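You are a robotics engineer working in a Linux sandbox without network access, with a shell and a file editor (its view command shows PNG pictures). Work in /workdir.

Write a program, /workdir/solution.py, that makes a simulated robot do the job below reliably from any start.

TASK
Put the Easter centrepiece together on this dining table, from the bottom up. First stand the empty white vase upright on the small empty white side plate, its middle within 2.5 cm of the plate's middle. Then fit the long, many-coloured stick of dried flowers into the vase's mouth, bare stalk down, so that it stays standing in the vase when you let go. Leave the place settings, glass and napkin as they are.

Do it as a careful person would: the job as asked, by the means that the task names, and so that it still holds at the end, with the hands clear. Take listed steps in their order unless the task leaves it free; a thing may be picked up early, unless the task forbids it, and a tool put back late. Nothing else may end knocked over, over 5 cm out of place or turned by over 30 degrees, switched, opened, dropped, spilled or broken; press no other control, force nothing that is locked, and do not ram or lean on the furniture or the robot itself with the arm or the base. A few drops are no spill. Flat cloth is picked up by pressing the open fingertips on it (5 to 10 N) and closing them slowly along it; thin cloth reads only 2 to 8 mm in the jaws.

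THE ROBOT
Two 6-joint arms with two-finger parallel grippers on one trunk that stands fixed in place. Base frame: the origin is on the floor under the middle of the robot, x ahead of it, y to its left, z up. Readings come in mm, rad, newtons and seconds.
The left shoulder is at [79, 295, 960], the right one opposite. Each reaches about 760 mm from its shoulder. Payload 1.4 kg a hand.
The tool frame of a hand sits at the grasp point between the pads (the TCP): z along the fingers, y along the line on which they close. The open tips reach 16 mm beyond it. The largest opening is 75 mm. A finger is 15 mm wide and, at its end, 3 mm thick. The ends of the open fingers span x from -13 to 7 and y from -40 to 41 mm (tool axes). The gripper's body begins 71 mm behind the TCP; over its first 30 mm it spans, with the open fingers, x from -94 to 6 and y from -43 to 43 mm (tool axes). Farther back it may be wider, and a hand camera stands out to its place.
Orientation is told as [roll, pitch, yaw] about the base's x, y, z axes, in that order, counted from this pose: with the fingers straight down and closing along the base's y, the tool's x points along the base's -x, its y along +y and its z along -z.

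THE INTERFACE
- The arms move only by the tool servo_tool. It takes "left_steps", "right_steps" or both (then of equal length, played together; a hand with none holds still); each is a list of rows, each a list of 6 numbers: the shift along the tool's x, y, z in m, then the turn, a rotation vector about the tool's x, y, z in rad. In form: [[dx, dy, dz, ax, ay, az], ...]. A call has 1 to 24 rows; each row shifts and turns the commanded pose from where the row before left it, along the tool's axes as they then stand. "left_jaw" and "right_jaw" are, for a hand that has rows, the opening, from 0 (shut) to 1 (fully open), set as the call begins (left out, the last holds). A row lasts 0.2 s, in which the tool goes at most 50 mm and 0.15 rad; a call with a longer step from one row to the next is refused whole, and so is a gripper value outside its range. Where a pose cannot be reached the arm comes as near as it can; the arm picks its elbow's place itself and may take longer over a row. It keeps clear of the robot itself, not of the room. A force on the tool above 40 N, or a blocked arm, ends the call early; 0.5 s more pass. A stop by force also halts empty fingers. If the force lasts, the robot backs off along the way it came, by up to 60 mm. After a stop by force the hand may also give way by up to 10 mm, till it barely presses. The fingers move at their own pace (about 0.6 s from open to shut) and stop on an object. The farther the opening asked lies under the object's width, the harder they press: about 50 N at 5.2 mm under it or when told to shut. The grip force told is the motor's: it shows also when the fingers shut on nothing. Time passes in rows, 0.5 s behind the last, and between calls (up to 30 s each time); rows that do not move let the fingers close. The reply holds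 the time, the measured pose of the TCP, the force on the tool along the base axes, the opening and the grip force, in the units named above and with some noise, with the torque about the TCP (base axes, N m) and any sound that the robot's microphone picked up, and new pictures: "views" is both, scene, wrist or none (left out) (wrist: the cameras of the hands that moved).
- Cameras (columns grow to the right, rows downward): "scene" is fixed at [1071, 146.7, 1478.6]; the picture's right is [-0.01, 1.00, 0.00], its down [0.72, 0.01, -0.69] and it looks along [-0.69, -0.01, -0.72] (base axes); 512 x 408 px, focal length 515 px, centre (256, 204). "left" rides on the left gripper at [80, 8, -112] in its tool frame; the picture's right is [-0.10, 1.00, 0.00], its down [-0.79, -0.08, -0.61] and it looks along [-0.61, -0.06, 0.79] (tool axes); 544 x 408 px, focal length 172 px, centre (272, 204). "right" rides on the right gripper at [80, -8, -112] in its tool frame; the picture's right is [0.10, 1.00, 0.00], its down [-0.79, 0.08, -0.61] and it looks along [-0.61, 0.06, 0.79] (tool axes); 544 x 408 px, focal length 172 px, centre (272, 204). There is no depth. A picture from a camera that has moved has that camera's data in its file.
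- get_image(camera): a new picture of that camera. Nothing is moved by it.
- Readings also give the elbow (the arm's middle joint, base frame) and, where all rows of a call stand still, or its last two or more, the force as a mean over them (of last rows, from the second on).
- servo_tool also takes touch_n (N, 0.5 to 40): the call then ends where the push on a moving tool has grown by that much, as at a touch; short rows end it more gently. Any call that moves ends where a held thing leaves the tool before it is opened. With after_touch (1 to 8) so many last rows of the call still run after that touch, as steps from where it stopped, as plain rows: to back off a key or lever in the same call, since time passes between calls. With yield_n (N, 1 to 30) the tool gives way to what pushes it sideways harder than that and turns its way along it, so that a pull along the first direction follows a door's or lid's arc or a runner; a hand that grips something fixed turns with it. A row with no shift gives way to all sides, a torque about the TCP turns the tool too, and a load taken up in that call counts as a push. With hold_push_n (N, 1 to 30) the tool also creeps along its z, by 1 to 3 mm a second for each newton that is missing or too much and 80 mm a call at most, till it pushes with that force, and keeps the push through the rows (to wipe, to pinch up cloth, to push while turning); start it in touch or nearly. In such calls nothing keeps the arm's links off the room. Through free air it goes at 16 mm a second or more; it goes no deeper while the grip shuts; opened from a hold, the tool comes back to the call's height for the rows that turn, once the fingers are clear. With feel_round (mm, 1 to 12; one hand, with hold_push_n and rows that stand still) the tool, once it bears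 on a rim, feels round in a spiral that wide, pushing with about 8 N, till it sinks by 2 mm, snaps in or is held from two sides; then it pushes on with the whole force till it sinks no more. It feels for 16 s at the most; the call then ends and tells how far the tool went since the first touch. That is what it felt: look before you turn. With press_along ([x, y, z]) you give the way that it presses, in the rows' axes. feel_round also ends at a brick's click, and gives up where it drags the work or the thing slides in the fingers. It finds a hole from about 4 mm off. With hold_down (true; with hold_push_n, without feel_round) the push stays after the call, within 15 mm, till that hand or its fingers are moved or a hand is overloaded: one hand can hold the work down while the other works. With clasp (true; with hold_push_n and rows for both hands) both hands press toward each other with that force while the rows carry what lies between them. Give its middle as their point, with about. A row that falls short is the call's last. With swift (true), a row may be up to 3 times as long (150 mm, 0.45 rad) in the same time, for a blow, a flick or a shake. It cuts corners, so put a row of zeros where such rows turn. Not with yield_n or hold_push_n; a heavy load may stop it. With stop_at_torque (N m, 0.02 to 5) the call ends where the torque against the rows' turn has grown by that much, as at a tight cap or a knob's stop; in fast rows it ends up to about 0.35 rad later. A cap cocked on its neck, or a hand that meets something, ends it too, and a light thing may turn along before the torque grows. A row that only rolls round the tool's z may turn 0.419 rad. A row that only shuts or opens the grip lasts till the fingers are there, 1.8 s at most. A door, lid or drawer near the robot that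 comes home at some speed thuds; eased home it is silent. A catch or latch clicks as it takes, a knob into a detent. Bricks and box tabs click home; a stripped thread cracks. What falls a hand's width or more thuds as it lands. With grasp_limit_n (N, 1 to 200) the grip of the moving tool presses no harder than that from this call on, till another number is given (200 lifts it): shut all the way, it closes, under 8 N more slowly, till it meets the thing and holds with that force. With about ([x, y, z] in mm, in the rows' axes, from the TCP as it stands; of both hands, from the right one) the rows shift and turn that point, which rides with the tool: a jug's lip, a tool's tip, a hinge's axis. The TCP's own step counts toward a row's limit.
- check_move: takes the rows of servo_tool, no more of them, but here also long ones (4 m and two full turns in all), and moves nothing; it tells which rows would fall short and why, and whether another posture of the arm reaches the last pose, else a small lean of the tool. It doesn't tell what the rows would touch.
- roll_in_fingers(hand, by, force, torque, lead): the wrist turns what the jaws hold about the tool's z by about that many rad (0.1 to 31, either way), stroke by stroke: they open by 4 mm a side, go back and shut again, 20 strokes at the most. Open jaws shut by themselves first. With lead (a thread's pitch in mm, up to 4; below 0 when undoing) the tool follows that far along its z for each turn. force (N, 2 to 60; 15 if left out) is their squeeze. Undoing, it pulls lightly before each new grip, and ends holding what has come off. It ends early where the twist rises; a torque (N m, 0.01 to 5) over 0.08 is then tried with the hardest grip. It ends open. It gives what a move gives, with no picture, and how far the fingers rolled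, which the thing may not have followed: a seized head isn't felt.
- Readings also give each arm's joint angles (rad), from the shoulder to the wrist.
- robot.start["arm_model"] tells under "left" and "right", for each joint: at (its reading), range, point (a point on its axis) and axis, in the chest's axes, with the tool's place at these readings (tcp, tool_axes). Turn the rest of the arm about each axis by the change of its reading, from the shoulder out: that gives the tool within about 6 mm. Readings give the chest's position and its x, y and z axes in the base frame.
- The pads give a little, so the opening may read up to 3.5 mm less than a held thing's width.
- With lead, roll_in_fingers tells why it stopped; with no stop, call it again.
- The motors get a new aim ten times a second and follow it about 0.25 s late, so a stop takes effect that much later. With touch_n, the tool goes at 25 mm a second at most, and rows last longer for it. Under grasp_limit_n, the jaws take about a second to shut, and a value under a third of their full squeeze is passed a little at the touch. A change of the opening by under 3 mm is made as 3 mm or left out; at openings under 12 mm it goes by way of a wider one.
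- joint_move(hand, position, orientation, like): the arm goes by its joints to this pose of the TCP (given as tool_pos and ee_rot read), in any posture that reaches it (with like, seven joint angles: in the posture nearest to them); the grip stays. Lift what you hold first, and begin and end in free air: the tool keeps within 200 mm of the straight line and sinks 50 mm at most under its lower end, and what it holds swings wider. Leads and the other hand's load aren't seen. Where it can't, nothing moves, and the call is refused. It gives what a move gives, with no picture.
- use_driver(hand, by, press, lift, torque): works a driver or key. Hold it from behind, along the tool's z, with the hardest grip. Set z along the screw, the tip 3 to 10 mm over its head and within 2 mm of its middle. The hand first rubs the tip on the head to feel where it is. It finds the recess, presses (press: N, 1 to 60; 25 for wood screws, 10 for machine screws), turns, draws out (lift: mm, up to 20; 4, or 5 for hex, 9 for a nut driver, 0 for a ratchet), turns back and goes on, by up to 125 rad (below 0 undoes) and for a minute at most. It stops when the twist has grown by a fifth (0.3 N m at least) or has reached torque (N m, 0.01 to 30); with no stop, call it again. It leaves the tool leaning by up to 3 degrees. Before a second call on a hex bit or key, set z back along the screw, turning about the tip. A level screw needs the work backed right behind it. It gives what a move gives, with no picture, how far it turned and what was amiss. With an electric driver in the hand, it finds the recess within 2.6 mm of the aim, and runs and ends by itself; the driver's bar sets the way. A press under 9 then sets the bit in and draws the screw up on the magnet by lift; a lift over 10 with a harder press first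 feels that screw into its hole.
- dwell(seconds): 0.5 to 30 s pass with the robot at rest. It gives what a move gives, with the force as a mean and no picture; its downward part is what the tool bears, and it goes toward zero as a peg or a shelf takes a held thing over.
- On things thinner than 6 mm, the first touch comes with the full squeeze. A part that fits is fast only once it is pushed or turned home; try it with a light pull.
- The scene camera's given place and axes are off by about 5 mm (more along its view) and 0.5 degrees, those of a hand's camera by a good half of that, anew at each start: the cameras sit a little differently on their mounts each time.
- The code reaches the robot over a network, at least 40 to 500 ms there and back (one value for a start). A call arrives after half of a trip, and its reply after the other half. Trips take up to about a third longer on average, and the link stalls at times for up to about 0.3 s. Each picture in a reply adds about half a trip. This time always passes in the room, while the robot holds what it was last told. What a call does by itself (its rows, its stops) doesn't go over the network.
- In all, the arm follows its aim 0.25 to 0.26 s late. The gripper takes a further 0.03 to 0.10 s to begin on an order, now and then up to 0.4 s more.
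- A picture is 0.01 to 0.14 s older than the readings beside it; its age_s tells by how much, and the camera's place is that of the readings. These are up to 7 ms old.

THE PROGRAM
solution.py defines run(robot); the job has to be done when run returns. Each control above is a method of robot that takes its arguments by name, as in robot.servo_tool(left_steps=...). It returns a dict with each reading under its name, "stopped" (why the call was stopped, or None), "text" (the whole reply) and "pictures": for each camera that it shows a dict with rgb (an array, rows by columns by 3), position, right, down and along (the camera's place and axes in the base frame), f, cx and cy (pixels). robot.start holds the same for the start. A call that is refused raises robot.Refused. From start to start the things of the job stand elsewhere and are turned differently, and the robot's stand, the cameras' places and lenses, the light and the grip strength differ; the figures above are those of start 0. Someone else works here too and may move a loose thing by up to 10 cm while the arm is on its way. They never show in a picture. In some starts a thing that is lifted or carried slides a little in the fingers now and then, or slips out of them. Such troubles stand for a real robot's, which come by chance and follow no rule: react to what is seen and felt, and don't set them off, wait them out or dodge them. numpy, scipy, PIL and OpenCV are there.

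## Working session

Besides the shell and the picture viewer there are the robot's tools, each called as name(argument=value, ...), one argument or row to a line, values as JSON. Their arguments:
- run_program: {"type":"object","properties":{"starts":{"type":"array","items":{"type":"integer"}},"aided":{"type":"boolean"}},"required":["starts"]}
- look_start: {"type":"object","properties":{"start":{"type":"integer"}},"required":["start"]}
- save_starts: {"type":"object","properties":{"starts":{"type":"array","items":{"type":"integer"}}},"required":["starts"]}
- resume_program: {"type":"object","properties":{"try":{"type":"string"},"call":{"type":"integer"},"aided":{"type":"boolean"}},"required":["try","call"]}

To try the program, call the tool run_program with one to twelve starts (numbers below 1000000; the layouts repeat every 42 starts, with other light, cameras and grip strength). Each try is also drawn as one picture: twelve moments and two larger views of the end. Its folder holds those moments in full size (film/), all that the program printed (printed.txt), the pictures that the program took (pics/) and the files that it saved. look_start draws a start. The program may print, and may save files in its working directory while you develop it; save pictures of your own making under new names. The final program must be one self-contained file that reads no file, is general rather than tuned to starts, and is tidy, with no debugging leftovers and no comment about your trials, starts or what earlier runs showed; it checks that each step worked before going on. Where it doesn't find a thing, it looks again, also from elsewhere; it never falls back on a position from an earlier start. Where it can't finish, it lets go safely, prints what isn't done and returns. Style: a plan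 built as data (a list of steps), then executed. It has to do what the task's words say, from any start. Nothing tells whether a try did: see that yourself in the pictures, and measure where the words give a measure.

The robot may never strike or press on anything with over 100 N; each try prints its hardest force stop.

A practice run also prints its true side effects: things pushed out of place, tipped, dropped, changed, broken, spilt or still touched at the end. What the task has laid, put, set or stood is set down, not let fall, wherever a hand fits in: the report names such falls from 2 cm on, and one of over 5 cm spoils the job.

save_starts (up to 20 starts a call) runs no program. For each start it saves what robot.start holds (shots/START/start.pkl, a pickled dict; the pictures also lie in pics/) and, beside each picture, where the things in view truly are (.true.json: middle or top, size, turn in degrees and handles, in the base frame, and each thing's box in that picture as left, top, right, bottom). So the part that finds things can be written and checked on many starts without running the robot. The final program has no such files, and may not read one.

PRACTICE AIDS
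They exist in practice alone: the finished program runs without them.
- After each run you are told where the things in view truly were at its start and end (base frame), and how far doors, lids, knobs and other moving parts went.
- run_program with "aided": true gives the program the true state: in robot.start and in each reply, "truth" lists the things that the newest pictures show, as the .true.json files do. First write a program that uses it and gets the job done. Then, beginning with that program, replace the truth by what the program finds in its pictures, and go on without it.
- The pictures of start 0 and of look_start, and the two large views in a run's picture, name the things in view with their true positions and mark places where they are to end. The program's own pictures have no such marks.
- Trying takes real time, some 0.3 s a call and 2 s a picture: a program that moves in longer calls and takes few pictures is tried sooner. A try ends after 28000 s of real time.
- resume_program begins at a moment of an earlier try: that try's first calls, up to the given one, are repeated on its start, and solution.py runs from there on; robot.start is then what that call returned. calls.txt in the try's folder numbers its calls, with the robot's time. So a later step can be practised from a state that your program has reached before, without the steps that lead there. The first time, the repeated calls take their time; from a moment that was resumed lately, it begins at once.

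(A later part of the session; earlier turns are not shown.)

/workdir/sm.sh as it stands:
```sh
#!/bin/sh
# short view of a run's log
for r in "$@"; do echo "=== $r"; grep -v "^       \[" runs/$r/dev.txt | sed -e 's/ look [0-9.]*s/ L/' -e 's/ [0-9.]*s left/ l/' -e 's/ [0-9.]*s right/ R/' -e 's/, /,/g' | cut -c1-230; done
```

run_program(
  starts=[2,6,30],
  aided=true,
)

```text
start 2: the program ran to its end; ended at 231 s after 84 calls; force stops 0; side effects: none; picture: runs/014_start2/film.png
truly, at the start (base frame, mm): vase middle [691.0, 288.0, 820.0], turned 146.0 degrees; side plate middle [488.0, 7.0, 768.0], turned 135.0 degrees; dried flower palm middle [429.0, 82.0, 775.0], turned -135.0 degrees; tall glass middle [352.0, 146.0, 828.0], turned 135.0 degrees; folded daffodil napkin middle [374.0, 115.0, 837.0], turned -133.0 degrees; soup spoon middle [206.0, 294.0, 766.0], turned -42.0 degrees; boiled egg half middle [395.0, 380.0, 777.0], turned 39.0 degrees; soup plate middle [382.0, 393.0, 784.0], turned 126.0 degrees; glass charger plate middle [382.0, 396.0, 770.0], turned -154.0 degrees; sausage slice middle [386.0, 424.0, 773.0], turned 135.0 degrees; fork middle [490.0, 569.0, 766.0], turned -48.0 degrees
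truly, at the end (base frame, mm): vase middle [490.0, 4.0, 824.0], turned 143.0 degrees; side plate middle [488.0, 7.0, 768.0], turned 135.0 degrees; dried flower palm middle [459.0, -40.0, 925.0], turned -126.0 degrees; vase top [490.0, 4.0, 770.0], turned 143.0 degrees; boiled egg half middle [395.0, 380.0, 777.0], turned 39.0 degrees; soup plate middle [382.0, 393.0, 784.0], turned 126.0 degrees; glass charger plate middle [382.0, 396.0, 770.0], turned -154.0 degrees; sausage slice middle [386.0, 424.0, 773.0], turned 135.0 degrees; tall glass middle [352.0, 146.0, 828.0], turned 135.0 degrees; folded daffodil napkin middle [374.0, 115.0, 837.0], turned -133.0 degrees; fork middle [490.0, 569.0, 766.0], turned -48.0 degrees; soup spoon middle [206.0, 294.0, 766.0], turned -42.0 degrees; fork middle [682.0, -191.0, 766.0], turned 137.0 degrees; tall glass middle [789.0, 575.0, 828.0], turned 135.0 degrees; folded daffodil napkin middle [817.0, 555.0, 837.0], turned -140.0 degrees
Setback: the stick cannot be stood in the vase

start 6: the program ran to its end; ended at 339 s after 149 calls; force stops 0; side effects: none; picture: runs/014_start6/film.png
truly, at the start (base frame, mm): vase middle [726.0, 18.0, 820.0], turned -8.0 degrees; side plate middle [350.0, -40.0, 768.0], turned 90.0 degrees; dried flower palm middle [362.0, 55.0, 775.0], turned -180.0 degrees; tall glass middle [352.0, 155.0, 828.0], turned 90.0 degrees; folded daffodil napkin middle [346.0, 117.0, 837.0], turned -178.0 degrees; soup spoon middle [353.0, 362.0, 766.0], turned -87.0 degrees; fork middle [348.0, -317.0, 766.0], turned 92.0 degrees; boiled egg half middle [548.0, 289.0, 777.0], turned -6.0 degrees; soup plate middle [547.0, 308.0, 784.0], turned 81.0 degrees; soup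 plate middle [552.0, -270.0, 784.0], turned -115.0 degrees; glass charger plate middle [550.0, -270.0, 770.0], turned 73.0 degrees; boiled egg half middle [549.0, -291.0, 777.0], turned -2.0 degrees; glass charger plate middle [550.0, 310.0, 770.0], turned 161.0 degrees; sausage slice middle [572.0, -252.0, 773.0], turned 90.0 degrees; sausage slice middle [573.0, 327.0, 773.0], turned 90.0 degrees
truly, at the end (base frame, mm): vase middle [350.0, -40.0, 824.0], turned -15.0 degrees; side plate middle [350.0, -40.0, 768.0], turned 90.0 degrees; dried flower palm middle [316.0, -78.0, 928.0], turned -134.0 degrees; vase top [350.0, -40.0, 770.0], turned -15.0 degrees; soup plate middle [547.0, 308.0, 784.0], turned 81.0 degrees; boiled egg half middle [548.0, 289.0, 777.0], turned -6.0 degrees; glass charger plate middle [550.0, 310.0, 770.0], turned 161.0 degrees; sausage slice middle [573.0, 327.0, 773.0], turned 90.0 degrees; soup spoon middle [353.0, 362.0, 766.0], turned -87.0 degrees; tall glass middle [352.0, 155.0, 828.0], turned 90.0 degrees; fork middle [348.0, -317.0, 766.0], turned 92.0 degrees; folded daffodil napkin middle [346.0, 117.0, 837.0], turned -178.0 degrees; fork middle [749.0, 356.0, 766.0], turned -93.0 degrees; boiled egg half middle [549.0, -291.0, 777.0], turned -2.0 degrees; soup plate middle [552.0, -270.0, 784.0], turned -115.0 degrees; glass charger plate middle [550.0, -270.0, 770.0], turned 73.0 degrees
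Setback: the pose is out of reach
Setback: the pose is out of reach
Setback: the pose is out of reach
Setback: the pose is out of reach

start 30: the program ran to its end; ended at 101 s after 36 calls; force stops 0; side effects: none; picture: runs/014_start30/film.png
truly, at the start (base frame, mm): vase middle [781.0, 228.0, 820.0], turned -137.0 degrees; side plate middle [559.0, -64.0, 768.0], turned 135.0 degrees; dried flower palm middle [500.0, 12.0, 775.0], turned -135.0 degrees; soup spoon middle [277.0, 223.0, 766.0], turned -42.0 degrees; tall glass middle [423.0, 76.0, 828.0], turned 135.0 degrees; soup plate middle [452.0, 322.0, 784.0], turned 126.0 degrees; boiled egg half middle [466.0, 309.0, 777.0], turned 39.0 degrees; folded daffodil napkin middle [444.0, 45.0, 837.0], turned -133.0 degrees; glass charger plate middle [453.0, 325.0, 770.0], turned -154.0 degrees; sausage slice middle [457.0, 353.0, 773.0], turned 135.0 degrees; fork middle [561.0, 498.0, 766.0], turned -48.0 degrees
truly, at the end (base frame, mm): vase middle [781.0, 228.0, 820.0], turned -137.0 degrees; side plate middle [559.0, -64.0, 768.0], turned 135.0 degrees; dried flower palm middle [500.0, 12.0, 775.0], turned -135.0 degrees; vase top [781.0, 228.0, 766.0], turned -137.0 degrees; soup plate middle [452.0, 322.0, 784.0], turned 126.0 degrees; boiled egg half middle [466.0, 309.0, 777.0], turned 39.0 degrees; sausage slice middle [457.0, 353.0, 773.0], turned 135.0 degrees; glass charger plate middle [453.0, 325.0, 770.0], turned -154.0 degrees; tall glass middle [423.0, 76.0, 828.0], turned 135.0 degrees; soup spoon middle [277.0, 223.0, 766.0], turned -42.0 degrees; fork middle [561.0, 498.0, 766.0], turned -48.0 degrees; folded daffodil napkin middle [444.0,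 45.0, 837.0], turned -133.0 degrees; fork middle [753.0, -262.0, 766.0], turned 137.0 degrees
Setback: no hand can take the vase to the plate
Setback: no hand can take the vase to the plate
Setback: no hand can take the vase to the plate
Setback: no hand can take the vase to the plate
Setback: no hand can take the vase to the plate
Setback: no hand can take the vase to the plate
Setback: no hand can take the vase to the plate
Setback: no hand can take the vase to the plate
Setback: no hand can take the vase to the plate
Setback: no hand can take the vase to the plate
Setback: no hand can take the vase to the plate
Setback: no hand can take the vase to the plate
Setback: no hand can take the vase to the plate
Setback: no hand can take the vase to the plate
Setback: no hand can take the vase to the plate
Setback: no hand can take the vase to the plate
Not done: stand the vase on the side plate
Not done: stand the flower stick in the vase
```

```bash
cd /workdir && ./sm.sh 014_start2 014_start6; ./sm.sh 014_start30 | head -5
```

```text
=== 014_start2
#1 t=1 L plate 0.9100000262260437 [491,3,768] err [3,-4,0] | stick 0.7599999904632568 [431,78,776] err [2,-4,0] | vase 0.800000011920929 [694,288,820] err [3,0,0] 
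#4 t=15 L plate 0.9300000071525574 [488,5,768] err [0,-2,0] | stick 0.5699999928474426 [428,80,776] err [-1,-2,0] | vase 0.800000011920929 [691,287,820] err [0,-1,0] 
#4 t=15 survey [400,90] 137 0.46 [0.28] [374.0,115.0,837.0] [[422,389,1040],[397,-232,944]]
#6 t=24 L plate 0.9300000071525574 [487,3,768] err [-1,-4,0] | stick 0.7799999713897705 [425,79,776] err [-4,-3,0] | vase 0.7099999785423279 [689,283,820] err [-2,-5,0] 
#8 t=29 L plate 0.9200000166893005 [487,3,768] err [-1,-4,0] | stick 0.7799999713897705 [425,79,776] err [-4,-3,0] | vase 0.6000000238418579 [689,284,820] err [-2,-4,0] 
#10 t=34 approach l tcp [685,236,857] miss [0,2,0] q [-0.09,1.06,0.88,0.43,-0.14,-0.14] w 52.0 g 0.0 F [-0.9,0.2,1.9]
       hold [76,49,62] [-0.71,0.0,-0.71] tilt 45
#12 t=38 close_on l tcp [687,243,857] miss [2,9,-1] q [-0.08,1.05,0.88,0.42,-0.12,-0.15] w 7.5 g 58.1 F [-2.6,1.4,3.1]
#15 t=43 L plate 0.9300000071525574 [487,3,768] err [-1,-4,0] | stick 0.7799999713897705 [425,79,776] err [-4,-3,0] 
       HELD [0.54 0.48 0.54] [ 0.04 -0.   -0.01] [ -0. -10.  -0.   1.  -1.  -1.] depth 23 w 7.3 tilt 3 [682,275,851] err [-1,-5,2] 2 [787.0,912.0]
#15 t=43 lift_vase l tcp [681,235,889] miss [-5,3,-7] q [-0.09,1.05,0.74,0.61,-0.13,-0.14] w 7.3 g 57.5 F [-5.0,0.2,-6.8]
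#20 t=56 L plate 0.7300000190734863 [487,2,768] err [-1,-5,0] | stick 0.5699999928474426 [425,79,776] err [-4,-3,0] 
       HELD [0.56 0.49 0.53] [-0. -0.  0.] [ -0.  -0.   1. -11. -10.   5.] depth 23 w 7.2 tilt 0 [476,-8,865] err [0,-5,1] 1 [803.0,925.0]
#24 t=66 L plate 0.7300000190734863 [487,2,768] err [-1,-5,0] | stick 0.6200000047683716 [425,80,776] err [-4,-2,0] 
       HELD [0.64 0.49 0.54] [ 0.   -0.    0.01] [ 0.  0. -0. -2. -2.  1.] depth 23 w 7.2 tilt 0 [484,0,859] err [0,-5,3] 1 [796.0,917.0]
#24 t=66 carry_vase l tcp [480,-41,896] miss [-1,0,-3] q [-0.72,0.67,1.43,0.32,0.29,0.27] w 7.2 g 58.2 F [-1.6,1.0,-3.1]
#29 t=76 release l tcp [483,-40,859] miss [0,-1,1] q [-0.71,0.72,1.51,0.17,0.29,0.26] w 52.4 g 0.0 F [0.5,0.2,2.3]
#32 t=80 L plate 0.7699999809265137 [487,2,768] err [-1,-5,0] | stick 0.6600000262260437 [425,80,776] err [-4,-2,0] | vase 0.75 [489,-1,825] err [-1,-5,1] tilt 2/0 
#34 t=89 L plate 0.7699999809265137 [487,3,768] err [-1,-4,0] | stick 0.6499999761581421 [427,80,776] err [-2,-2,0] | vase 0.7300000190734863 [490,-1,825] err [0,-5,1] tilt 2/0 
#34 t=89 survey [400,90] 137 0.46 [0.28] [374.0,115.0,837.0] [[297,320,919],[398,-234,943]]
#37 t=102 L plate 0.7699999809265137 [487,4,768] err [-1,-3,0] | stick 0.5099999904632568 [425,80,776] err [-4,-2,0] | vase 0.7699999809265137 [489,0,825] err [-1,-4,1] tilt 2/0 
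#39 t=108 L plate 0.7400000095367432 [487,4,768] err [-1,-3,0] | stick 0.5199999809265137 [426,79,776] err [-3,-3,0] | vase 0.7599999904632568 [490,1,825] err [0,-3,1] tilt 1/0 
#41 t=113 approach l tcp [348,0,781] miss [0,0,0] q [-0.99,0.88,1.46,0.86,0.34,-1.35] w 52.0 g 0.0 F [0.5,0.2,1.6]
       hold [272,0,105] [-0.94,0.0,-0.34] tilt 20
#43 t=117 close_on l tcp [347,2,777] miss [-1,2,-4] q [-0.99,0.89,1.46,0.87,0.34,-1.35] w 27.9 g 2.7 F [-0.2,0.2,0.7]
#46 t=123 L plate 0.7599999904632568 [487,5,768] err [-1,-2,0] | vase 0.8100000023841858 [490,1,825] err [0,-3,1] tilt 1/0 
       HELD [0.12 0.33 0.61] [ 0.01 -0.61 -0.  ] [ 1. -2.  8.  3.  1.  9.] s 294 w 28.1 tilt 55 [410,64,870] err [-1,-5,-1] 37 [751.0,991.0]
#46 t=123 lift_stick l tcp [351,-1,946] miss [0,1,-2] q [-0.99,0.71,1.13,1.38,0.34,-1.35] w 28.1 g 3.4 F [0.3,-0.3,-2.4]
   SETBACK the stick cannot be stood in the vase
#54 t=140 back_out l tcp [340,-9,884] miss [0,1,0] q [-1.02,0.75,1.31,1.17,0.34,-1.32] w 51.9 g 0.1 F [3.3,-3.1,-2.7]
#55 t=140 L plate 0.75 [487,4,768] err [-1,-3,0] | stick 0.6700000166893005 [423,82,776] err [-3,-2,0] | vase 0.7799999713897705 [489,0,825] err [-1,-4,1] tilt 2/0 
#58 t=155 L plate 0.75 [487,4,768] err [-1,-3,0] | stick 0.6899999976158142 [422,84,776] err [-4,0,0] | vase 0.7799999713897705 [489,1,825] err [-1,-3,1] tilt 1/0 
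#58 t=155 survey [400,90] 137 0.46 [0.28] [374.0,115.0,837.0] [[295,320,923],[397,-232,942]]
#61 t=168 L plate 0.7300000190734863 [486,5,768] err [-2,-2,0] | stick 0.6499999761581421 [423,83,776] err [-3,-1,0] | vase 0.7599999904632568 [489,1,825] err [-1,-3,1] tilt 1/0 
#63 t=173 L plate 0.7200000286102295 [486,4,768] err [-2,-3,0] | stick 0.5299999713897705 [423,83,776] err [-3,-1,0] | vase 0.75 [489,2,826] err [-1,-2,2] tilt 2/0 
#65 t=178 approach l tcp [348,0,782] miss [1,-1,1] q [-0.99,0.91,1.44,0.88,0.34,-1.32] w 51.9 g 0.1 F [-1.1,-0.4,1.3]
       hold [272,0,105] [-0.94,0.0,-0.34] tilt 20
#67 t=183 close_on l tcp [346,2,779] miss [0,0,-2] q [-0.99,0.91,1.45,0.86,0.34,-1.32] w 26.8 g 4.5 F [-1.7,0.6,1.6]
#70 t=189 L plate 0.7300000190734863 [486,5,768] err [-2,-2,0] | vase 0.8100000023841858 [489,2,825] err [-1,-2,1] tilt 1/0 
       HELD [0.45 0.33 0.32] [ 0.   -0.04 -0.  ] [ 1. -1. -2. -0.  3. 11.] s 291 w 26.8 tilt 87 [422,86,940] err [-2,0,4] 0 [921.0,952.0]
#70 t=189 lift_stick l tcp [346,4,949] miss [0,0,-1] q [-0.99,0.72,1.13,1.39,0.33,-1.32] w 26.8 g 4.5 F [-0.1,-1.4,-1.4]
#73 t=201 L plate 0.7799999713897705 [486,4,768] err [-2,-3,0] | vase 0.800000011920929 [489,1,825] err [-1,-3,1] tilt 1/0 
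       HELD [0.58 0.18 0.2 ] [0.01 0.05 0.01] [-2. -1.  6.  9. 15. -8.] s 292 w 26.8 tilt 14 [483,-14,1087] err [-2,-4,3] 81 [905.0,1262.0]
#73 t=201 raise_stick_over_vase l tcp [470,-31,1198] miss [2,-4,-4] q [-0.63,0.6,0.49,1.0,-0.29,-0.37] w 26.8 g 4.3 F [1.7,-1.2,3.0]
#76 t=209 L plate 0.7599999904632568 [486,5,768] err [-2,-2,0] | vase 0.7699999809265137 [489,2,825] err [-1,-2,1] tilt 1/0 
       HELD [0.51 0.16 0.21] [-0.   -0.02  0.  ] [ -1.  -0.   2. -14.   2.   2.] s 291 w 26.8 tilt 17 [456,-33,1006] err [0,-1,3] 81 [826.0,1180.0]
#79 t=218 release l tcp [434,-74,1035] miss [0,-1,-1] q [-0.81,0.4,1.48,0.26,-0.02,-0.49] w 74.5 g 0.0 F [-1.0,0.9,1.0]
#81 t=221 L plate 0.75 [486,5,768] err [-2,-2,0] | stick 0.47 [456,-39,925] err [-3,1,0] | vase 0.699999988079071 [488,1,825] err [-2,-3,1] tilt 1/0 
#84 t=231 L plate 0.7599999904632568 [486,5,768] err [-2,-2,0] | stick 0.5 [455,-40,925] err [-4,0,0] | vase 0.7099999785423279 [489,2,825] err [-1,-2,1] tilt 1/0 
#84 t=231 survey [400,90] 137 0.46 [0.28] [374.0,115.0,837.0] [[477,306,961],[317,-302,936]]
=== 014_start6
#1 t=1 L plate 0.8700000047683716 [360,-46,768] err [10,-6,0] | stick 0.7300000190734863 [369,47,776] err [7,-8,0] | vase 0.75 [731,12,820] err [5,-6,0] 
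#4 t=14 L plate 0.8500000238418579 [351,-47,768] err [1,-7,0] | stick 0.2800000011920929 [361,47,776] err [-1,-8,0] | vase 0.8500000238418579 [724,12,820] err [-2,-6,0] 
#4 t=14 survey [349,76] 93 0.48 [0.31] [346.0,117.0,837.0] [[479,296,953],[346,-293,946]]
#6 t=23 L plate 0.8899999856948853 [349,-47,768] err [-1,-7,0] | stick 0.49000000953674316 [360,49,776] err [-2,-6,0] | vase 0.8500000238418579 [723,12,820] err [-3,-6,0] 
#8 t=27 L plate 0.8899999856948853 [349,-47,768] err [-1,-7,0] | stick 0.6200000047683716 [360,50,776] err [-2,-5,0] | vase 0.8600000143051147 [722,12,820] err [-4,-6,0] 
#12 t=33 approach l tcp [412,47,788] miss [1,-1,2] q [-0.74,0.69,1.71,0.58,0.36,0.68] w 45.9 g 0.1 F [0.8,-0.1,8.1]
       hold [-117,0,53] [0.94,0.0,-0.34] tilt 22
#14 t=37 close_on l tcp [413,44,786] miss [2,-5,1] q [-0.74,0.69,1.72,0.56,0.35,0.68] w 25.2 g 6.0 F [-1.1,1.3,4.5]
#19 t=45 release l tcp [520,55,789] miss [-1,7,3] q [-0.58,1.0,1.11,0.84,0.34,0.51] w 51.9 g 0.1 F [-0.9,1.0,3.0]
#22 t=49 L plate 0.8899999856948853 [349,-47,768] err [-1,-7,0] | stick 0.7200000286102295 [454,49,776] err [4,-3,0] | vase 0.8500000238418579 [723,12,820] err [-3,-6,0] 
#24 t=57 L plate 0.9100000262260437 [349,-47,768] err [-1,-7,0] | stick 0.7699999809265137 [447,45,776] err [-3,-7,0] | vase 0.8700000047683716 [723,13,820] err [-3,-5,0] 
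#24 t=57 survey [349,76] 93 0.48 [0.31] [346.0,117.0,837.0] [[444,308,948],[345,-295,946]]
#26 t=64 L plate 0.8999999761581421 [349,-48,768] err [-1,-8,0] | stick 0.7599999904632568 [447,45,776] err [-3,-7,0] | vase 0.8799999952316284 [724,12,820] err [-2,-6,0] 
   SETBACK the pose is out of reach
#29 t=70 back_out l tcp [635,-7,1033] miss [-1,0,-5] q [-0.49,0.82,0.73,0.59,-0.08,-0.03] w 51.9 g 0.0 F [12.2,-6.9,3.9]
#30 t=71 L plate 0.9100000262260437 [349,-49,768] err [-1,-9,0] | stick 0.7799999713897705 [447,45,776] err [-3,-7,0] | vase 0.8799999952316284 [723,13,820] err [-3,-5,0] 
#32 t=79 L plate 0.8999999761581421 [349,-49,768] err [-1,-9,0] | stick 0.7599999904632568 [447,44,776] err [-3,-8,0] | vase 0.8899999856948853 [723,12,820] err [-3,-6,0] 
#32 t=79 survey [349,76] 93 0.48 [0.31] [346.0,117.0,837.0] [[480,290,939],[345,-296,947]]
#34 t=87 L plate 0.8899999856948853 [349,-49,768] err [-1,-9,0] | stick 0.699999988079071 [448,45,776] err [-2,-7,0] | vase 0.8700000047683716 [723,12,820] err [-3,-6,0] 
#36 t=91 L plate 0.8899999856948853 [349,-49,768] err [-1,-9,0] | stick 0.7099999785423279 [446,45,776] err [-4,-7,0] | vase 0.7599999904632568 [724,13,820] err [-2,-5,0] 
#38 t=96 approach l tcp [704,-37,867] miss [0,-1,2] q [-0.44,1.27,0.56,0.22,-0.22,-0.12] w 51.9 g 0.1 F [7.4,-3.7,-0.2]
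       hold [101,49,34] [-0.89,0.0,-0.45] tilt 63
#40 t=99 close_on l tcp [708,-31,870] miss [3,5,5] q [-0.43,1.27,0.55,0.22,-0.21,-0.12] w 11.1 g 60.0 F [-1.5,1.0,-0.3]
   SETBACK the pose is out of reach
#49 t=112 back_out l tcp [678,-15,951] miss [-1,-1,-4] q [-0.43,1.0,0.74,0.32,-0.23,-0.12] w 51.9 g 0.0 F [11.0,-5.0,-0.3]
#50 t=113 L plate 0.8899999856948853 [348,-49,768] err [-2,-9,0] | stick 0.7099999785423279 [447,45,776] err [-3,-7,0] | vase 0.8100000023841858 [717,3,820] err [-4,-6,0] 
#52 t=121 L plate 0.8999999761581421 [348,-49,768] err [-2,-9,0] | stick 0.7699999809265137 [446,44,776] err [-4,-8,0] | vase 0.8999999761581421 [717,2,820] err [-4,-7,0] 
#52 t=121 survey [349,76] 93 0.48 [0.31] [346.0,117.0,837.0] [[505,291,948],[345,-297,946]]
#54 t=129 L plate 0.8899999856948853 [349,-49,768] err [-1,-9,0] | stick 0.7099999785423279 [447,44,776] err [-3,-8,0] | vase 0.8799999952316284 [717,2,820] err [-4,-7,0] 
#56 t=134 L plate 0.8899999856948853 [348,-49,768] err [-2,-9,0] | stick 0.7300000190734863 [446,44,776] err [-4,-8,0] | vase 0.7599999904632568 [718,3,820] err [-3,-6,0] 
#58 t=138 approach l tcp [698,-47,867] miss [-1,-2,2] q [-0.45,1.26,0.57,0.21,-0.21,-0.12] w 51.9 g 0.0 F [2.8,-1.2,0.0]
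       hold [101,49,34] [-0.89,0.0,-0.45] tilt 63
#60 t=141 close_on l tcp [702,-41,869] miss [4,4,4] q [-0.44,1.26,0.58,0.21,-0.21,-0.12] w 12.9 g 59.5 F [3.5,-1.9,0.7]
   SETBACK the pose is out of reach
#69 t=154 back_out l tcp [673,-25,949] miss [0,0,-6] q [-0.43,1.01,0.73,0.33,-0.23,-0.12] w 52.5 g 0.1 F [9.8,-5.8,0.4]
#70 t=155 L plate 0.8899999856948853 [348,-50,768] err [-2,-10,0] | stick 0.7099999785423279 [446,44,776] err [-4,-8,0] | vase 0.8199999928474426 [709,-5,820] err [-4,-7,0] 
#72 t=163 L plate 0.8899999856948853 [348,-49,768] err [-2,-9,0] | stick 0.7699999809265137 [445,43,776] err [-5,-9,0] | vase 0.8600000143051147 [709,-5,820] err [-4,-7,0] 
#72 t=163 survey [349,76] 93 0.48 [0.31] [346.0,117.0,837.0] [[497,286,953],[345,-297,946]]
#74 t=171 L plate 0.8899999856948853 [348,-50,768] err [-2,-10,0] | stick 0.699999988079071 [446,44,776] err [-4,-8,0] | vase 0.8600000143051147 [709,-5,820] err [-4,-7,0] 
#76 t=175 L plate 0.8899999856948853 [348,-50,768] err [-2,-10,0] | stick 0.75 [446,44,776] err [-4,-8,0] | vase 0.7599999904632568 [710,-4,820] err [-3,-6,0] 
#78 t=180 approach l tcp [691,-55,866] miss [1,-3,0] q [-0.46,1.23,0.65,0.16,-0.21,-0.11] w 51.9 g 0.1 F [3.7,-2.6,0.1]
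       hold [101,49,34] [-0.89,0.0,-0.45] tilt 64
#80 t=183 close_on l tcp [697,-47,867] miss [7,6,2] q [-0.45,1.23,0.64,0.16,-0.2,-0.12] w 13.5 g 60.0 F [0.0,1.5,1.1]
#83 t=188 L plate 0.8799999952316284 [348,-49,768] err [-2,-9,0] | stick 0.7200000286102295 [446,44,776] err [-4,-8,0] 
       HELD [0.73 0.52 0.16] [ 0.   -0.02 -0.07] [ -0.  -6.   9. -14.  -1.   1.] depth 10 w 12.9 tilt 3 [696,-14,850] err [-3,-7,-1] 3 [787.0,914.0]
#83 t=188 lift_vase l tcp [676,-50,902] miss [1,4,-4] q [-0.46,1.24,0.47,0.35,-0.21,-0.11] w 12.9 g 59.9 F [-9.3,4.7,-4.3]
#87 t=199 L plate 0.699999988079071 [347,-50,768] err [-3,-10,0] | stick 0.7799999713897705 [447,44,776] err [-3,-8,0] 
       HELD [0.53 0.52 0.15] [ 0.01  0.01 -0.01] [-2. -0. -3. 28. 24. -3.] depth 13 w 12.9 tilt 1 [373,-26,859] err [-2,-8,1] 0 [797.0,918.0]
#91 t=208 L plate 0.6700000166893005 [347,-50,768] err [-3,-10,0] | stick 0.7799999713897705 [447,44,776] err [-3,-8,0] 
       HELD [0.53 0.66 0.22] [0. 0. 0.] [-1. -0. -0. -0. -2. -1.] depth 14 w 12.9 tilt 1 [346,-51,858] err [-3,-10,2] 1 [796.0,917.0]
#91 t=208 carry_vase l tcp [318,-84,903] miss [0,1,-3] q [-1.09,0.17,2.24,-0.33,0.17,0.01] w 12.9 g 60.2 F [0.5,-2.6,-3.8]
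#98 t=218 release l tcp [316,-84,866] miss [-2,-1,-1] q [-1.09,0.26,2.31,-0.5,0.16,0.01] w 51.9 g 0.0 F [-1.2,0.0,0.7]
#101 t=222 L plate 0.6700000166893005 [347,-49,768] err [-3,-9,0] | stick 0.7799999713897705 [446,44,776] err [-4,-8,0] | vase 0.800000011920929 [348,-49,825] err [-2,-10,1] tilt 1/0 
#103 t=230 L plate 0.6600000262260437 [348,-50,768] err [-2,-10,0] | stick 0.7699999809265137 [446,44,776] err [-4,-8,0] | vase 0.8100000023841858 [348,-48,824] err [-2,-9,0] tilt 0/0 
#103 t=230 survey [349,76] 93 0.48 [0.31] [346.0,117.0,837.0] [[375,312,954],[345,-297,946]]
#106 t=239 L plate 0.6200000047683716 [349,-49,768] err [-1,-9,0] | stick 0.7300000190734863 [447,44,776] err [-3,-8,0] | vase 0.5299999713897705 [350,-48,826] err [0,-9,2] tilt 2/0 
#108 t=243 L stick 0.6800000071525574 [448,44,776] err [-2,-8,0] | vase 0.5400000214576721 [349,-49,825] err [-1,-10,1] tilt 2/0 MISSING {'plate': [0.4699999988079071,0.2199999988079071,0.30000001192092896]}
#110 t=248 approach R tcp [430,44,782] miss [2,1,1] q [0.78,1.02,1.06,0.8,-0.24,-0.75] w 51.9 g 0.1 F [-2.8,-1.4,2.2]
       hold [-184,0,73] [0.94,0.0,-0.34] tilt 20
#112 t=252 close_on R tcp [431,44,783] miss [3,1,1] q [0.78,1.03,1.05,0.81,-0.24,-0.75] w 25.2 g 5.8 F [-2.2,-1.7,2.9]
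   SETBACK the pose is out of reach
#121 t=265 back_out R tcp [416,44,874] miss [1,0,-2] q [0.8,0.92,0.89,1.09,-0.25,-0.77] w 52.2 g 0.0 F [3.3,2.2,-1.4]
#122 t=266 L plate 0.6200000047683716 [349,-49,768] err [-1,-9,0] | stick 0.7400000095367432 [446,42,776] err [-2,-8,0] MISSING {'vase': [0.25,0.23999999463558197,0.38999998569488525]}
#124 t=274 L plate 0.6200000047683716 [348,-49,768] err [-2,-9,0] | stick 0.7599999904632568 [446,42,776] err [-2,-8,0] | vase 0.7699999809265137 [348,-48,824] err [-2,-9,0] tilt 0/0 
#124 t=274 survey [349,76] 93 0.48 [0.31] [346.0,117.0,837.0] [[372,311,954],[304,-284,922]]
#126 t=281 L plate 0.6399999856948853 [348,-50,768] err [-2,-10,0] | stick 0.4300000071525574 [445,41,776] err [-3,-9,0] | vase 0.7900000214576721 [348,-50,825] err [-2,-11,1] tilt 1/0 
#128 t=286 L plate 0.6299999952316284 [348,-50,768] err [-2,-10,0] | stick 0.6399999856948853 [445,41,776] err [-3,-9,0] | vase 0.7699999809265137 [348,-50,825] err [-2,-11,1] tilt 1/0 
#130 t=290 approach l tcp [426,41,782] miss [-1,0,1] q [-0.68,0.64,1.7,0.52,0.22,0.66] w 51.9 g 0.1 F [0.4,-1.5,2.3]
       hold [-184,0,73] [0.94,0.0,-0.34] tilt 20
#132 t=294 close_on l tcp [426,42,782] miss [-1,1,0] q [-0.68,0.64,1.71,0.52,0.22,0.66] w 26.1 g 3.8 F [-0.9,0.6,2.8]
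#135 t=299 L plate 0.6299999952316284 [349,-50,768] err [-1,-10,0] | vase 0.8100000023841858 [348,-49,825] err [-2,-9,1] tilt 1/0 
       HELD [0.43 0.   0.39] [ 0.01 -0.02  0.02] [ 1. -3.  4.  1. -5. -2.] s 199 w 26.1 tilt 91 [448,33,927] err [-6,-9,-4] 3 [906.0,956.0]
#135 t=299 lift_stick l tcp [428,37,937] miss [-1,3,-1] q [-0.67,0.49,1.3,1.09,0.22,0.65] w 26.1 g 4.1 F [-0.7,1.8,-2.8]
#138 t=310 L plate 0.6700000166893005 [349,-50,768] err [-1,-10,0] | vase 0.8100000023841858 [348,-49,824] err [-2,-9,0] tilt 0/0 
       HELD [0.29 0.04 0.28] [-0.   -0.02 -0.  ] [  0.  -0.   0. -15.   3.  -2.] s 199 w 26.1 tilt 13 [310,-68,1092] err [-7,-6,-1] 76 [915.0,1270.0]
#138 t=310 raise_stick_over_vase l tcp [310,-61,1114] miss [0,-1,-6] q [-0.59,0.43,1.16,1.42,-1.03,1.71] w 26.1 g 3.7 F [1.5,0.7,1.3]
#141 t=317 L plate 0.6700000166893005 [348,-50,768] err [-2,-10,0] | vase 0.7699999809265137 [348,-49,824] err [-2,-9,0] tilt 1/0 
       HELD [0.34 0.16 0.3 ] [-0.   -0.04 -0.  ] [-1. -0.  1.  3.  0.  1.] s 200 w 26.1 tilt 20 [326,-75,1005] err [-5,-10,0] 71 [830.0,1180.0]
#144 t=324 release l tcp [308,-80,957] miss [-1,-1,2] q [-0.67,0.43,1.68,0.78,-0.82,1.76] w 74.7 g 0.0 F [-0.2,1.6,0.8]
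#146 t=326 L plate 0.6800000071525574 [349,-50,768] err [-1,-10,0] | stick 0.59 [313,-87,928] err [-3,-9,0] | vase 0.6600000262260437 [348,-48,825] err [-2,-8,1] tilt 1/0 
#149 t=339 L plate 0.6800000071525574 [349,-49,768] err [-1,-9,0] | stick 0.61 [308,-88,928] err [-8,-10,0] | vase 0.44999998807907104 [349,-48,824] err [-1,-8,0] tilt 0/0 
#149 t=339 survey [349,76] 93 0.48 [0.31] [346.0,117.0,837.0] [[456,292,973],[290,-368,1022]]
=== 014_start30
#1 t=1 L plate 0.8700000047683716 [559,-64,768] err [0,0,0] | stick 0.75 [499,9,776] err [-1,-3,0] | vase 0.8100000023841858 [781,231,820] err [0,3,0] 
#4 t=15 L plate 0.8600000143051147 [558,-67,768] err [-1,-3,0] | stick 0.699999988079071 [497,8,776] err [-3,-4,0] | vase 0.7799999713897705 [780,225,820] err [-1,-3,0] 
#4 t=15 survey [468,17] 136 0.45 [0.22] [444.0,45.0,837.0] [[468,320,1036],[419,-301,940]]
   SETBACK no hand can take the vase to the plate
```

```bash
cd /workdir && wc -l src/*.py dev.py && cat src/a_head.py src/b_kinematics.py src/e_motion.py
```

```text
  122 src/a_head.py
   58 src/b_kinematics.py
  314 src/c_vision.py
  134 src/d_rig.py
  139 src/e_motion.py
  301 src/f_planning.py
  355 src/g_job.py
   61 dev.py
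 1484 total
"""Easter centrepiece: the vase goes on the side plate, then the flower stick into the vase.

Things are found by fitting their known shapes to the pictures. One hand works
while the other holds its camera on the plate as a second view. Lengths are in
mm and angles in rad, in the base frame unless a name says otherwise.
"""
from collections import namedtuple

import cv2
import numpy as np
from scipy.spatial.transform import Rotation

UP = np.array([0.0, 0.0, 1.0])

# ---------------------------------------------------------------- the things

TABLE = 760.0
SETTINGS_TOP = TABLE + 45
VASE_RADIUS, VASE_FOOT, VASE_BORE, VASE_HEIGHT, VASE_FLOOR = 52.1, 47.3, 46.8, 120.0, 6.0
VASE_WEIGHT = 2.8
PLATE_RADIUS, PLATE_HEIGHT, PLATE_WELL = 76.6, 16.0, 4.0
STICK_LENGTH, STICK_RADIUS, STICK_BALANCE = 358.0, 15.5, 205.0
# From the stalk's tip on: colour, start, end, radius.
STICK_BANDS = (("straw", 0, 113, 4.5), ("purple", 113, 179, 15), ("magenta", 179, 212, 15),
               ("leaf", 212, 242, 14.5), ("straw", 242, 274, 14), ("purple", 274, 306, 13),
               ("straw", 306, 353, 9))
# The napkin is a standing V; its x runs from the fold into the V, where the glass stands.
NAPKIN_HEIGHT, NAPKIN_WING = 155.0, (73.0, 98.0)
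GLASS_OFFSET, GLASS_RADIUS, GLASS_HEIGHT = 75.0, 33.0, 135.0

Vase = namedtuple("Vase", "foot axis")
Stick = namedtuple("Stick", "tip along")
Napkin = namedtuple("Napkin", "fold heading")


class Setback(Exception):
    """A step did not go as planned; the job looks again and starts it anew."""


class DeadEnd(Exception):
    """The hands are empty and clear, and there is no way to go on."""


# ------------------------------------------------------------------ geometry

def unit(v):
    return v / np.maximum(np.linalg.norm(v, axis=-1, keepdims=True), 1e-9)


def length(v):
    return np.linalg.norm(v, axis=-1)


def dot(a, b):
    return (a * b).sum(-1, keepdims=True)


def vector(x, y, z):
    return np.stack(np.broadcast_arrays(x, y, z), -1).astype(float)


def heading(angle):
    return vector(np.cos(angle), np.sin(angle), 0)


def bearing(v):
    return np.arctan2(v[..., 1], v[..., 0])


def turn(axis, angle):
    """Rotation matrices about the x (0), y (1) or z (2) axis."""
    angle = np.asarray(angle, float)
    i, j = (axis + 1) % 3, (axis + 2) % 3
    m = np.zeros(angle.shape + (3, 3))
    m[..., axis, axis] = 1
    m[..., i, i] = m[..., j, j] = np.cos(angle)
    m[..., j, i], m[..., i, j] = np.sin(angle), -np.sin(angle)
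    return m


def spin(rotvec):
    return Rotation.from_rotvec(rotvec).as_matrix()


def rotvec_of(matrix):
    return Rotation.from_matrix(matrix).as_rotvec()


def swing(a, b):
    """The shortest rotation that takes direction a to direction b."""
    axis = np.cross(a, b)
    return spin(unit(axis) * np.arctan2(length(axis), a @ b))


def apply(matrix, v):
    return (matrix @ v[..., None])[..., 0]


def grid(*axes):
    """Every combination of the given values, one flat array for each axis."""
    return [a.ravel() for a in np.meshgrid(*axes, indexing="ij")]


def degrees(start, stop, step):
    return np.radians(np.arange(start, stop + 1e-6, step))


def maximise(score, centre, spread, rounds=6, samples=200):
    """Cross-entropy search; score(points, progress) rates many points at once."""
    rng = np.random.default_rng(0)
    best = centre = np.array(centre, float)
    factor = np.diag(np.array(spread, float))
    floor = 1e-4 * factor @ factor + 1e-12 * np.eye(len(centre))
    for k in range(rounds):
        points = centre + rng.standard_normal((samples, len(centre))) @ factor.T
        points[0], points[1] = centre, best
        values = score(points, k / (rounds - 1))
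        elite = points[np.argsort(-values)[:samples // 8]]
        best, offsets, centre = elite[0], elite - centre, elite.mean(0)
        factor = np.linalg.cholesky(0.8 * offsets.T @ offsets / len(elite) + 0.2 * factor @ factor.T + floor)
    return best, float(values.max())



# ---------------------------------------------------------------- kinematics

BASES = {"left": np.array([60.0, 300.0, 960.0]), "right": np.array([60.0, -300.0, 960.0])}
FINGERS_DOWN = np.diag([-1.0, 1.0, -1.0])
SHOULDER, UPPER_ARM, FOREARM, WRIST = 20.0, 264.0, np.hypot(245, 60), 74.0
ELBOW_BEND = np.arctan2(245, 60) - np.pi / 2
WRIST_TO_TCP = np.array([44.0, 0.0, 166.3])
# The elbow is kept a little short of straight.
JOINT_LOW = np.array([-2.5, -1.536, 0.4, -1.536, -1.536, -2.059])
JOINT_HIGH = np.array([2.5, 2.059, 3.054, 1.536, 1.536, 2.059])

Pose = namedtuple("Pose", "position rotation")


def inverse(base, pose):
    """The joint angles for each pose; one that is out of reach gets a straight elbow."""
    wrist = pose.position - pose.rotation @ WRIST_TO_TCP - base
    pan = bearing(wrist)
    m = turn(2, -pan) @ pose.rotation @ FINGERS_DOWN
    pitch = np.arctan2(m[..., 0, 2], m[..., 2, 2])
    out = length(wrist[..., :2]) - SHOULDER + WRIST * np.sin(pitch)
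    up = wrist[..., 2] + WRIST * np.cos(pitch)
    span = np.hypot(out, up)
    bend = np.arccos(np.clip((span ** 2 - UPPER_ARM ** 2 - FOREARM ** 2) / (2 * UPPER_ARM * FOREARM), -1, 1))
    shoulder = np.arctan2(out, up) - np.arctan2(FOREARM * np.sin(bend), UPPER_ARM + FOREARM * np.cos(bend))
    elbow = bend - ELBOW_BEND
    return np.stack([pan, shoulder, elbow, pitch - shoulder - elbow + np.pi,
                     np.arcsin(np.clip(-m[..., 1, 2], -1, 1)), np.arctan2(m[..., 1, 0], m[..., 1, 1])], -1)


def joint_margin(joints):
    return np.minimum(joints - JOINT_LOW, JOINT_HIGH - joints).min(-1)


def within_limits(joints):
    return np.clip(joints, JOINT_LOW - [0, 0, 0.1, 0, 0, 0], JOINT_HIGH)


def skeleton(base, joints):
    """The places of shoulder, elbow, the forearm's end and the wrist, and the tool's pose."""
    pan, shoulder, elbow, flex, side, roll = np.moveaxis(joints, -1, 0)
    places = [base + SHOULDER * heading(pan)]
    for size, lean in ((UPPER_ARM, shoulder), (FOREARM, shoulder + elbow + ELBOW_BEND),
                       (WRIST, shoulder + elbow + flex)):
        places.append(places[-1] + size * vector(np.sin(lean) * np.cos(pan), np.sin(lean) * np.sin(pan), np.cos(lean)))
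    rotation = turn(2, pan) @ turn(1, shoulder + elbow + flex - np.pi) @ turn(0, side) @ turn(2, roll) @ FINGERS_DOWN
    return places, Pose(places[-1] + rotation @ WRIST_TO_TCP, rotation)


def forward(base, joints):
    return skeleton(base, joints)[1]


def carried(pose, held):
    """A thing that is given in the tool's frame, in the base frame."""
    return type(held)(pose.position + apply(pose.rotation, held[0]), apply(pose.rotation, held[1]))


# -------------------------------------------------------------------- motion

FULL_OPENING = 75.0
JOINT_FRICTION = np.radians([0.18, 0.7, 0.42, 0.55, 0.3, 0.3])
JOINT_STIFFNESS = np.array([80.0, 80.0, 40.0, 10.0, 10.0, 10.0])
FAST, STEADY, SLOW = 35, 18, 8  # mm a row
STILL = [0.0] * 6


class Arm:
    """One arm, moved by its true joint angles.

    The commands lead these by the joints' friction, by the sag under a load
    and by a trim that the readings give.
    """

    def __init__(self, robot, side, rig):
        self.robot, self.side, self.rig = robot, side, rig
        self.reply, self.opening = robot.start, FULL_OPENING
        self.weight, self.load_point, self.lead = 0.0, np.zeros(3), np.zeros(6)
        self.command, self.aim, self.trim = self.read_pose(), self.read_joints(), np.zeros(6)
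        self.trail = []
        self.lens = View(side, robot.start["pictures"][side])
        self.mount = Eye((self.lens.eye.position[0] - self.command.position) @ self.command.rotation,
                         self.lens.eye.axes[0] @ self.command.rotation)

    def read(self, name):
        return self.reply[f"{self.side}_{name}"]

    def read_pose(self):
        return Pose(np.array(self.read("tool_pos"), float),
                    Rotation.from_euler("xyz", self.read("ee_rot")).as_matrix() @ FINGERS_DOWN)

    def read_joints(self):
        return inverse(BASES[self.side], self.read_pose())

    @property
    def base(self):
        return BASES[self.side] + self.rig.errors_of(self.side)[ARM_SHIFT]

    @property
    def misreading(self):
        return self.rig.errors_of(self.side)[JOINTS]

    @property
    def joints(self):
        return self.read_joints() + self.misreading

    @property
    def pose(self):
        return forward(self.base, self.joints)

    @property
    def goal(self):
        """The pose that the tool was last sent to."""
        return forward(self.base, self.aim + self.misreading)

    def margin(self, joints):
        """How far these angles are from the limits, both as they truly are and as they would be read."""
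        return np.minimum(joint_margin(joints), joint_margin(joints - self.misreading))

    def solve(self, pose):
        return inverse(self.base, pose)

    def sag(self, joints):
        pose = forward(self.base, joints + np.vstack([np.zeros(6), 1e-3 * np.eye(6)]))
        heights = (pose.position + pose.rotation @ self.load_point)[:, 2]
        return self.weight * (heights[1:] - heights[0]) / JOINT_STIFFNESS

    def rows_to(self, aim, pace):
        self.lead = np.clip(self.lead + 2 * (aim - self.aim), -JOINT_FRICTION, JOINT_FRICTION)
        self.trim, self.aim = np.where(self.trim * (aim - self.aim) < 0, 0, self.trim), aim
        goal = forward(BASES[self.side], within_limits(aim + self.lead + self.trim + self.sag(aim)))
        shift, twist = goal.position - self.command.position, rotvec_of(self.command.rotation.T @ goal.rotation)
        count = int(np.ceil(max(length(shift) / pace, 250 * length(twist) / pace, 1e-6)))
        rows = [[*map(float, (self.command.rotation @ spin(twist * k / count)).T @ shift / count / 1000),
                 *map(float, twist / count)] for k in range(count)]
        self.command = goal
        return rows

    def send(self, rows, **options):
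        for k in range(0, len(rows), 24):
            self.reply = self.robot.servo_tool(**{f"{self.side}_steps": rows[k:k + 24]}, **options,
                                               **{f"{self.side}_jaw": self.opening / FULL_OPENING})
            if self.reply["stopped"]:
                self.command, self.aim, self.trim = self.read_pose(), self.read_joints(), np.zeros(6)
                raise Setback(self.reply["stopped"])

    def follow(self, path, pace=FAST):
        aims = [joints - self.misreading for joints in path]
        self.trail += aims
        self.send([row for aim in aims for row in self.rows_to(aim, pace)])

    def line(self, goal):
        """Joint angles along the straight way from the present aim to a pose."""
        start = self.goal
        shift, twist = goal.position - start.position, rotvec_of(goal.rotation @ start.rotation.T)
        t = np.linspace(0, 1, 2 + int(max(length(shift), 250 * length(twist)) / 7.5))[1:, None]
        return self.solve(Pose(start.position + t * shift, spin(t * twist) @ start.rotation))

    def move(self, goal, pace=STEADY):
        path = self.line(goal)
        if length(forward(self.base, within_limits(path[-1])).position - goal.position) > 8:
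            raise Setback("the pose is out of reach")
        self.follow(path[::-1][::pace // SLOW][::-1], pace)

    def move_towards(self, goal):
        """Goes as far along the straight way as the joints allow."""
        path = self.line(goal)
        self.follow(path[np.minimum.accumulate(self.margin(path)) >= min(0, self.margin(self.joints))][1::2], STEADY)

    def miss(self):
        """From where the tool should be to where it is."""
        return self.read_pose().position - forward(BASES[self.side], self.aim).position

    def settle(self):
        """Trims the commands until the tool is where it should be."""
        for _ in range(2):
            if length(self.miss()) < 3:
                break
            self.trim = np.clip(self.trim + self.aim - self.read_joints(), -0.05, 0.05)
            self.send(self.rows_to(self.aim, SLOW))

    def bear(self, weight, point):
        """Takes up or gives off a load without moving the aim."""
        self.weight, self.load_point, self.trim = weight, point, np.zeros(6)
        self.send(self.rows_to(self.aim, SLOW))

    def set_jaws(self, opening, force=200):
        """Opens or shuts the fingers and waits until they stand still."""
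        self.opening = opening
        self.send([STILL] * 6, grasp_limit_n=force)
        for _ in range(6):
            width = self.read("width")
            self.send([STILL])
            if abs(self.read("width") - width) < 0.35:
                break
```

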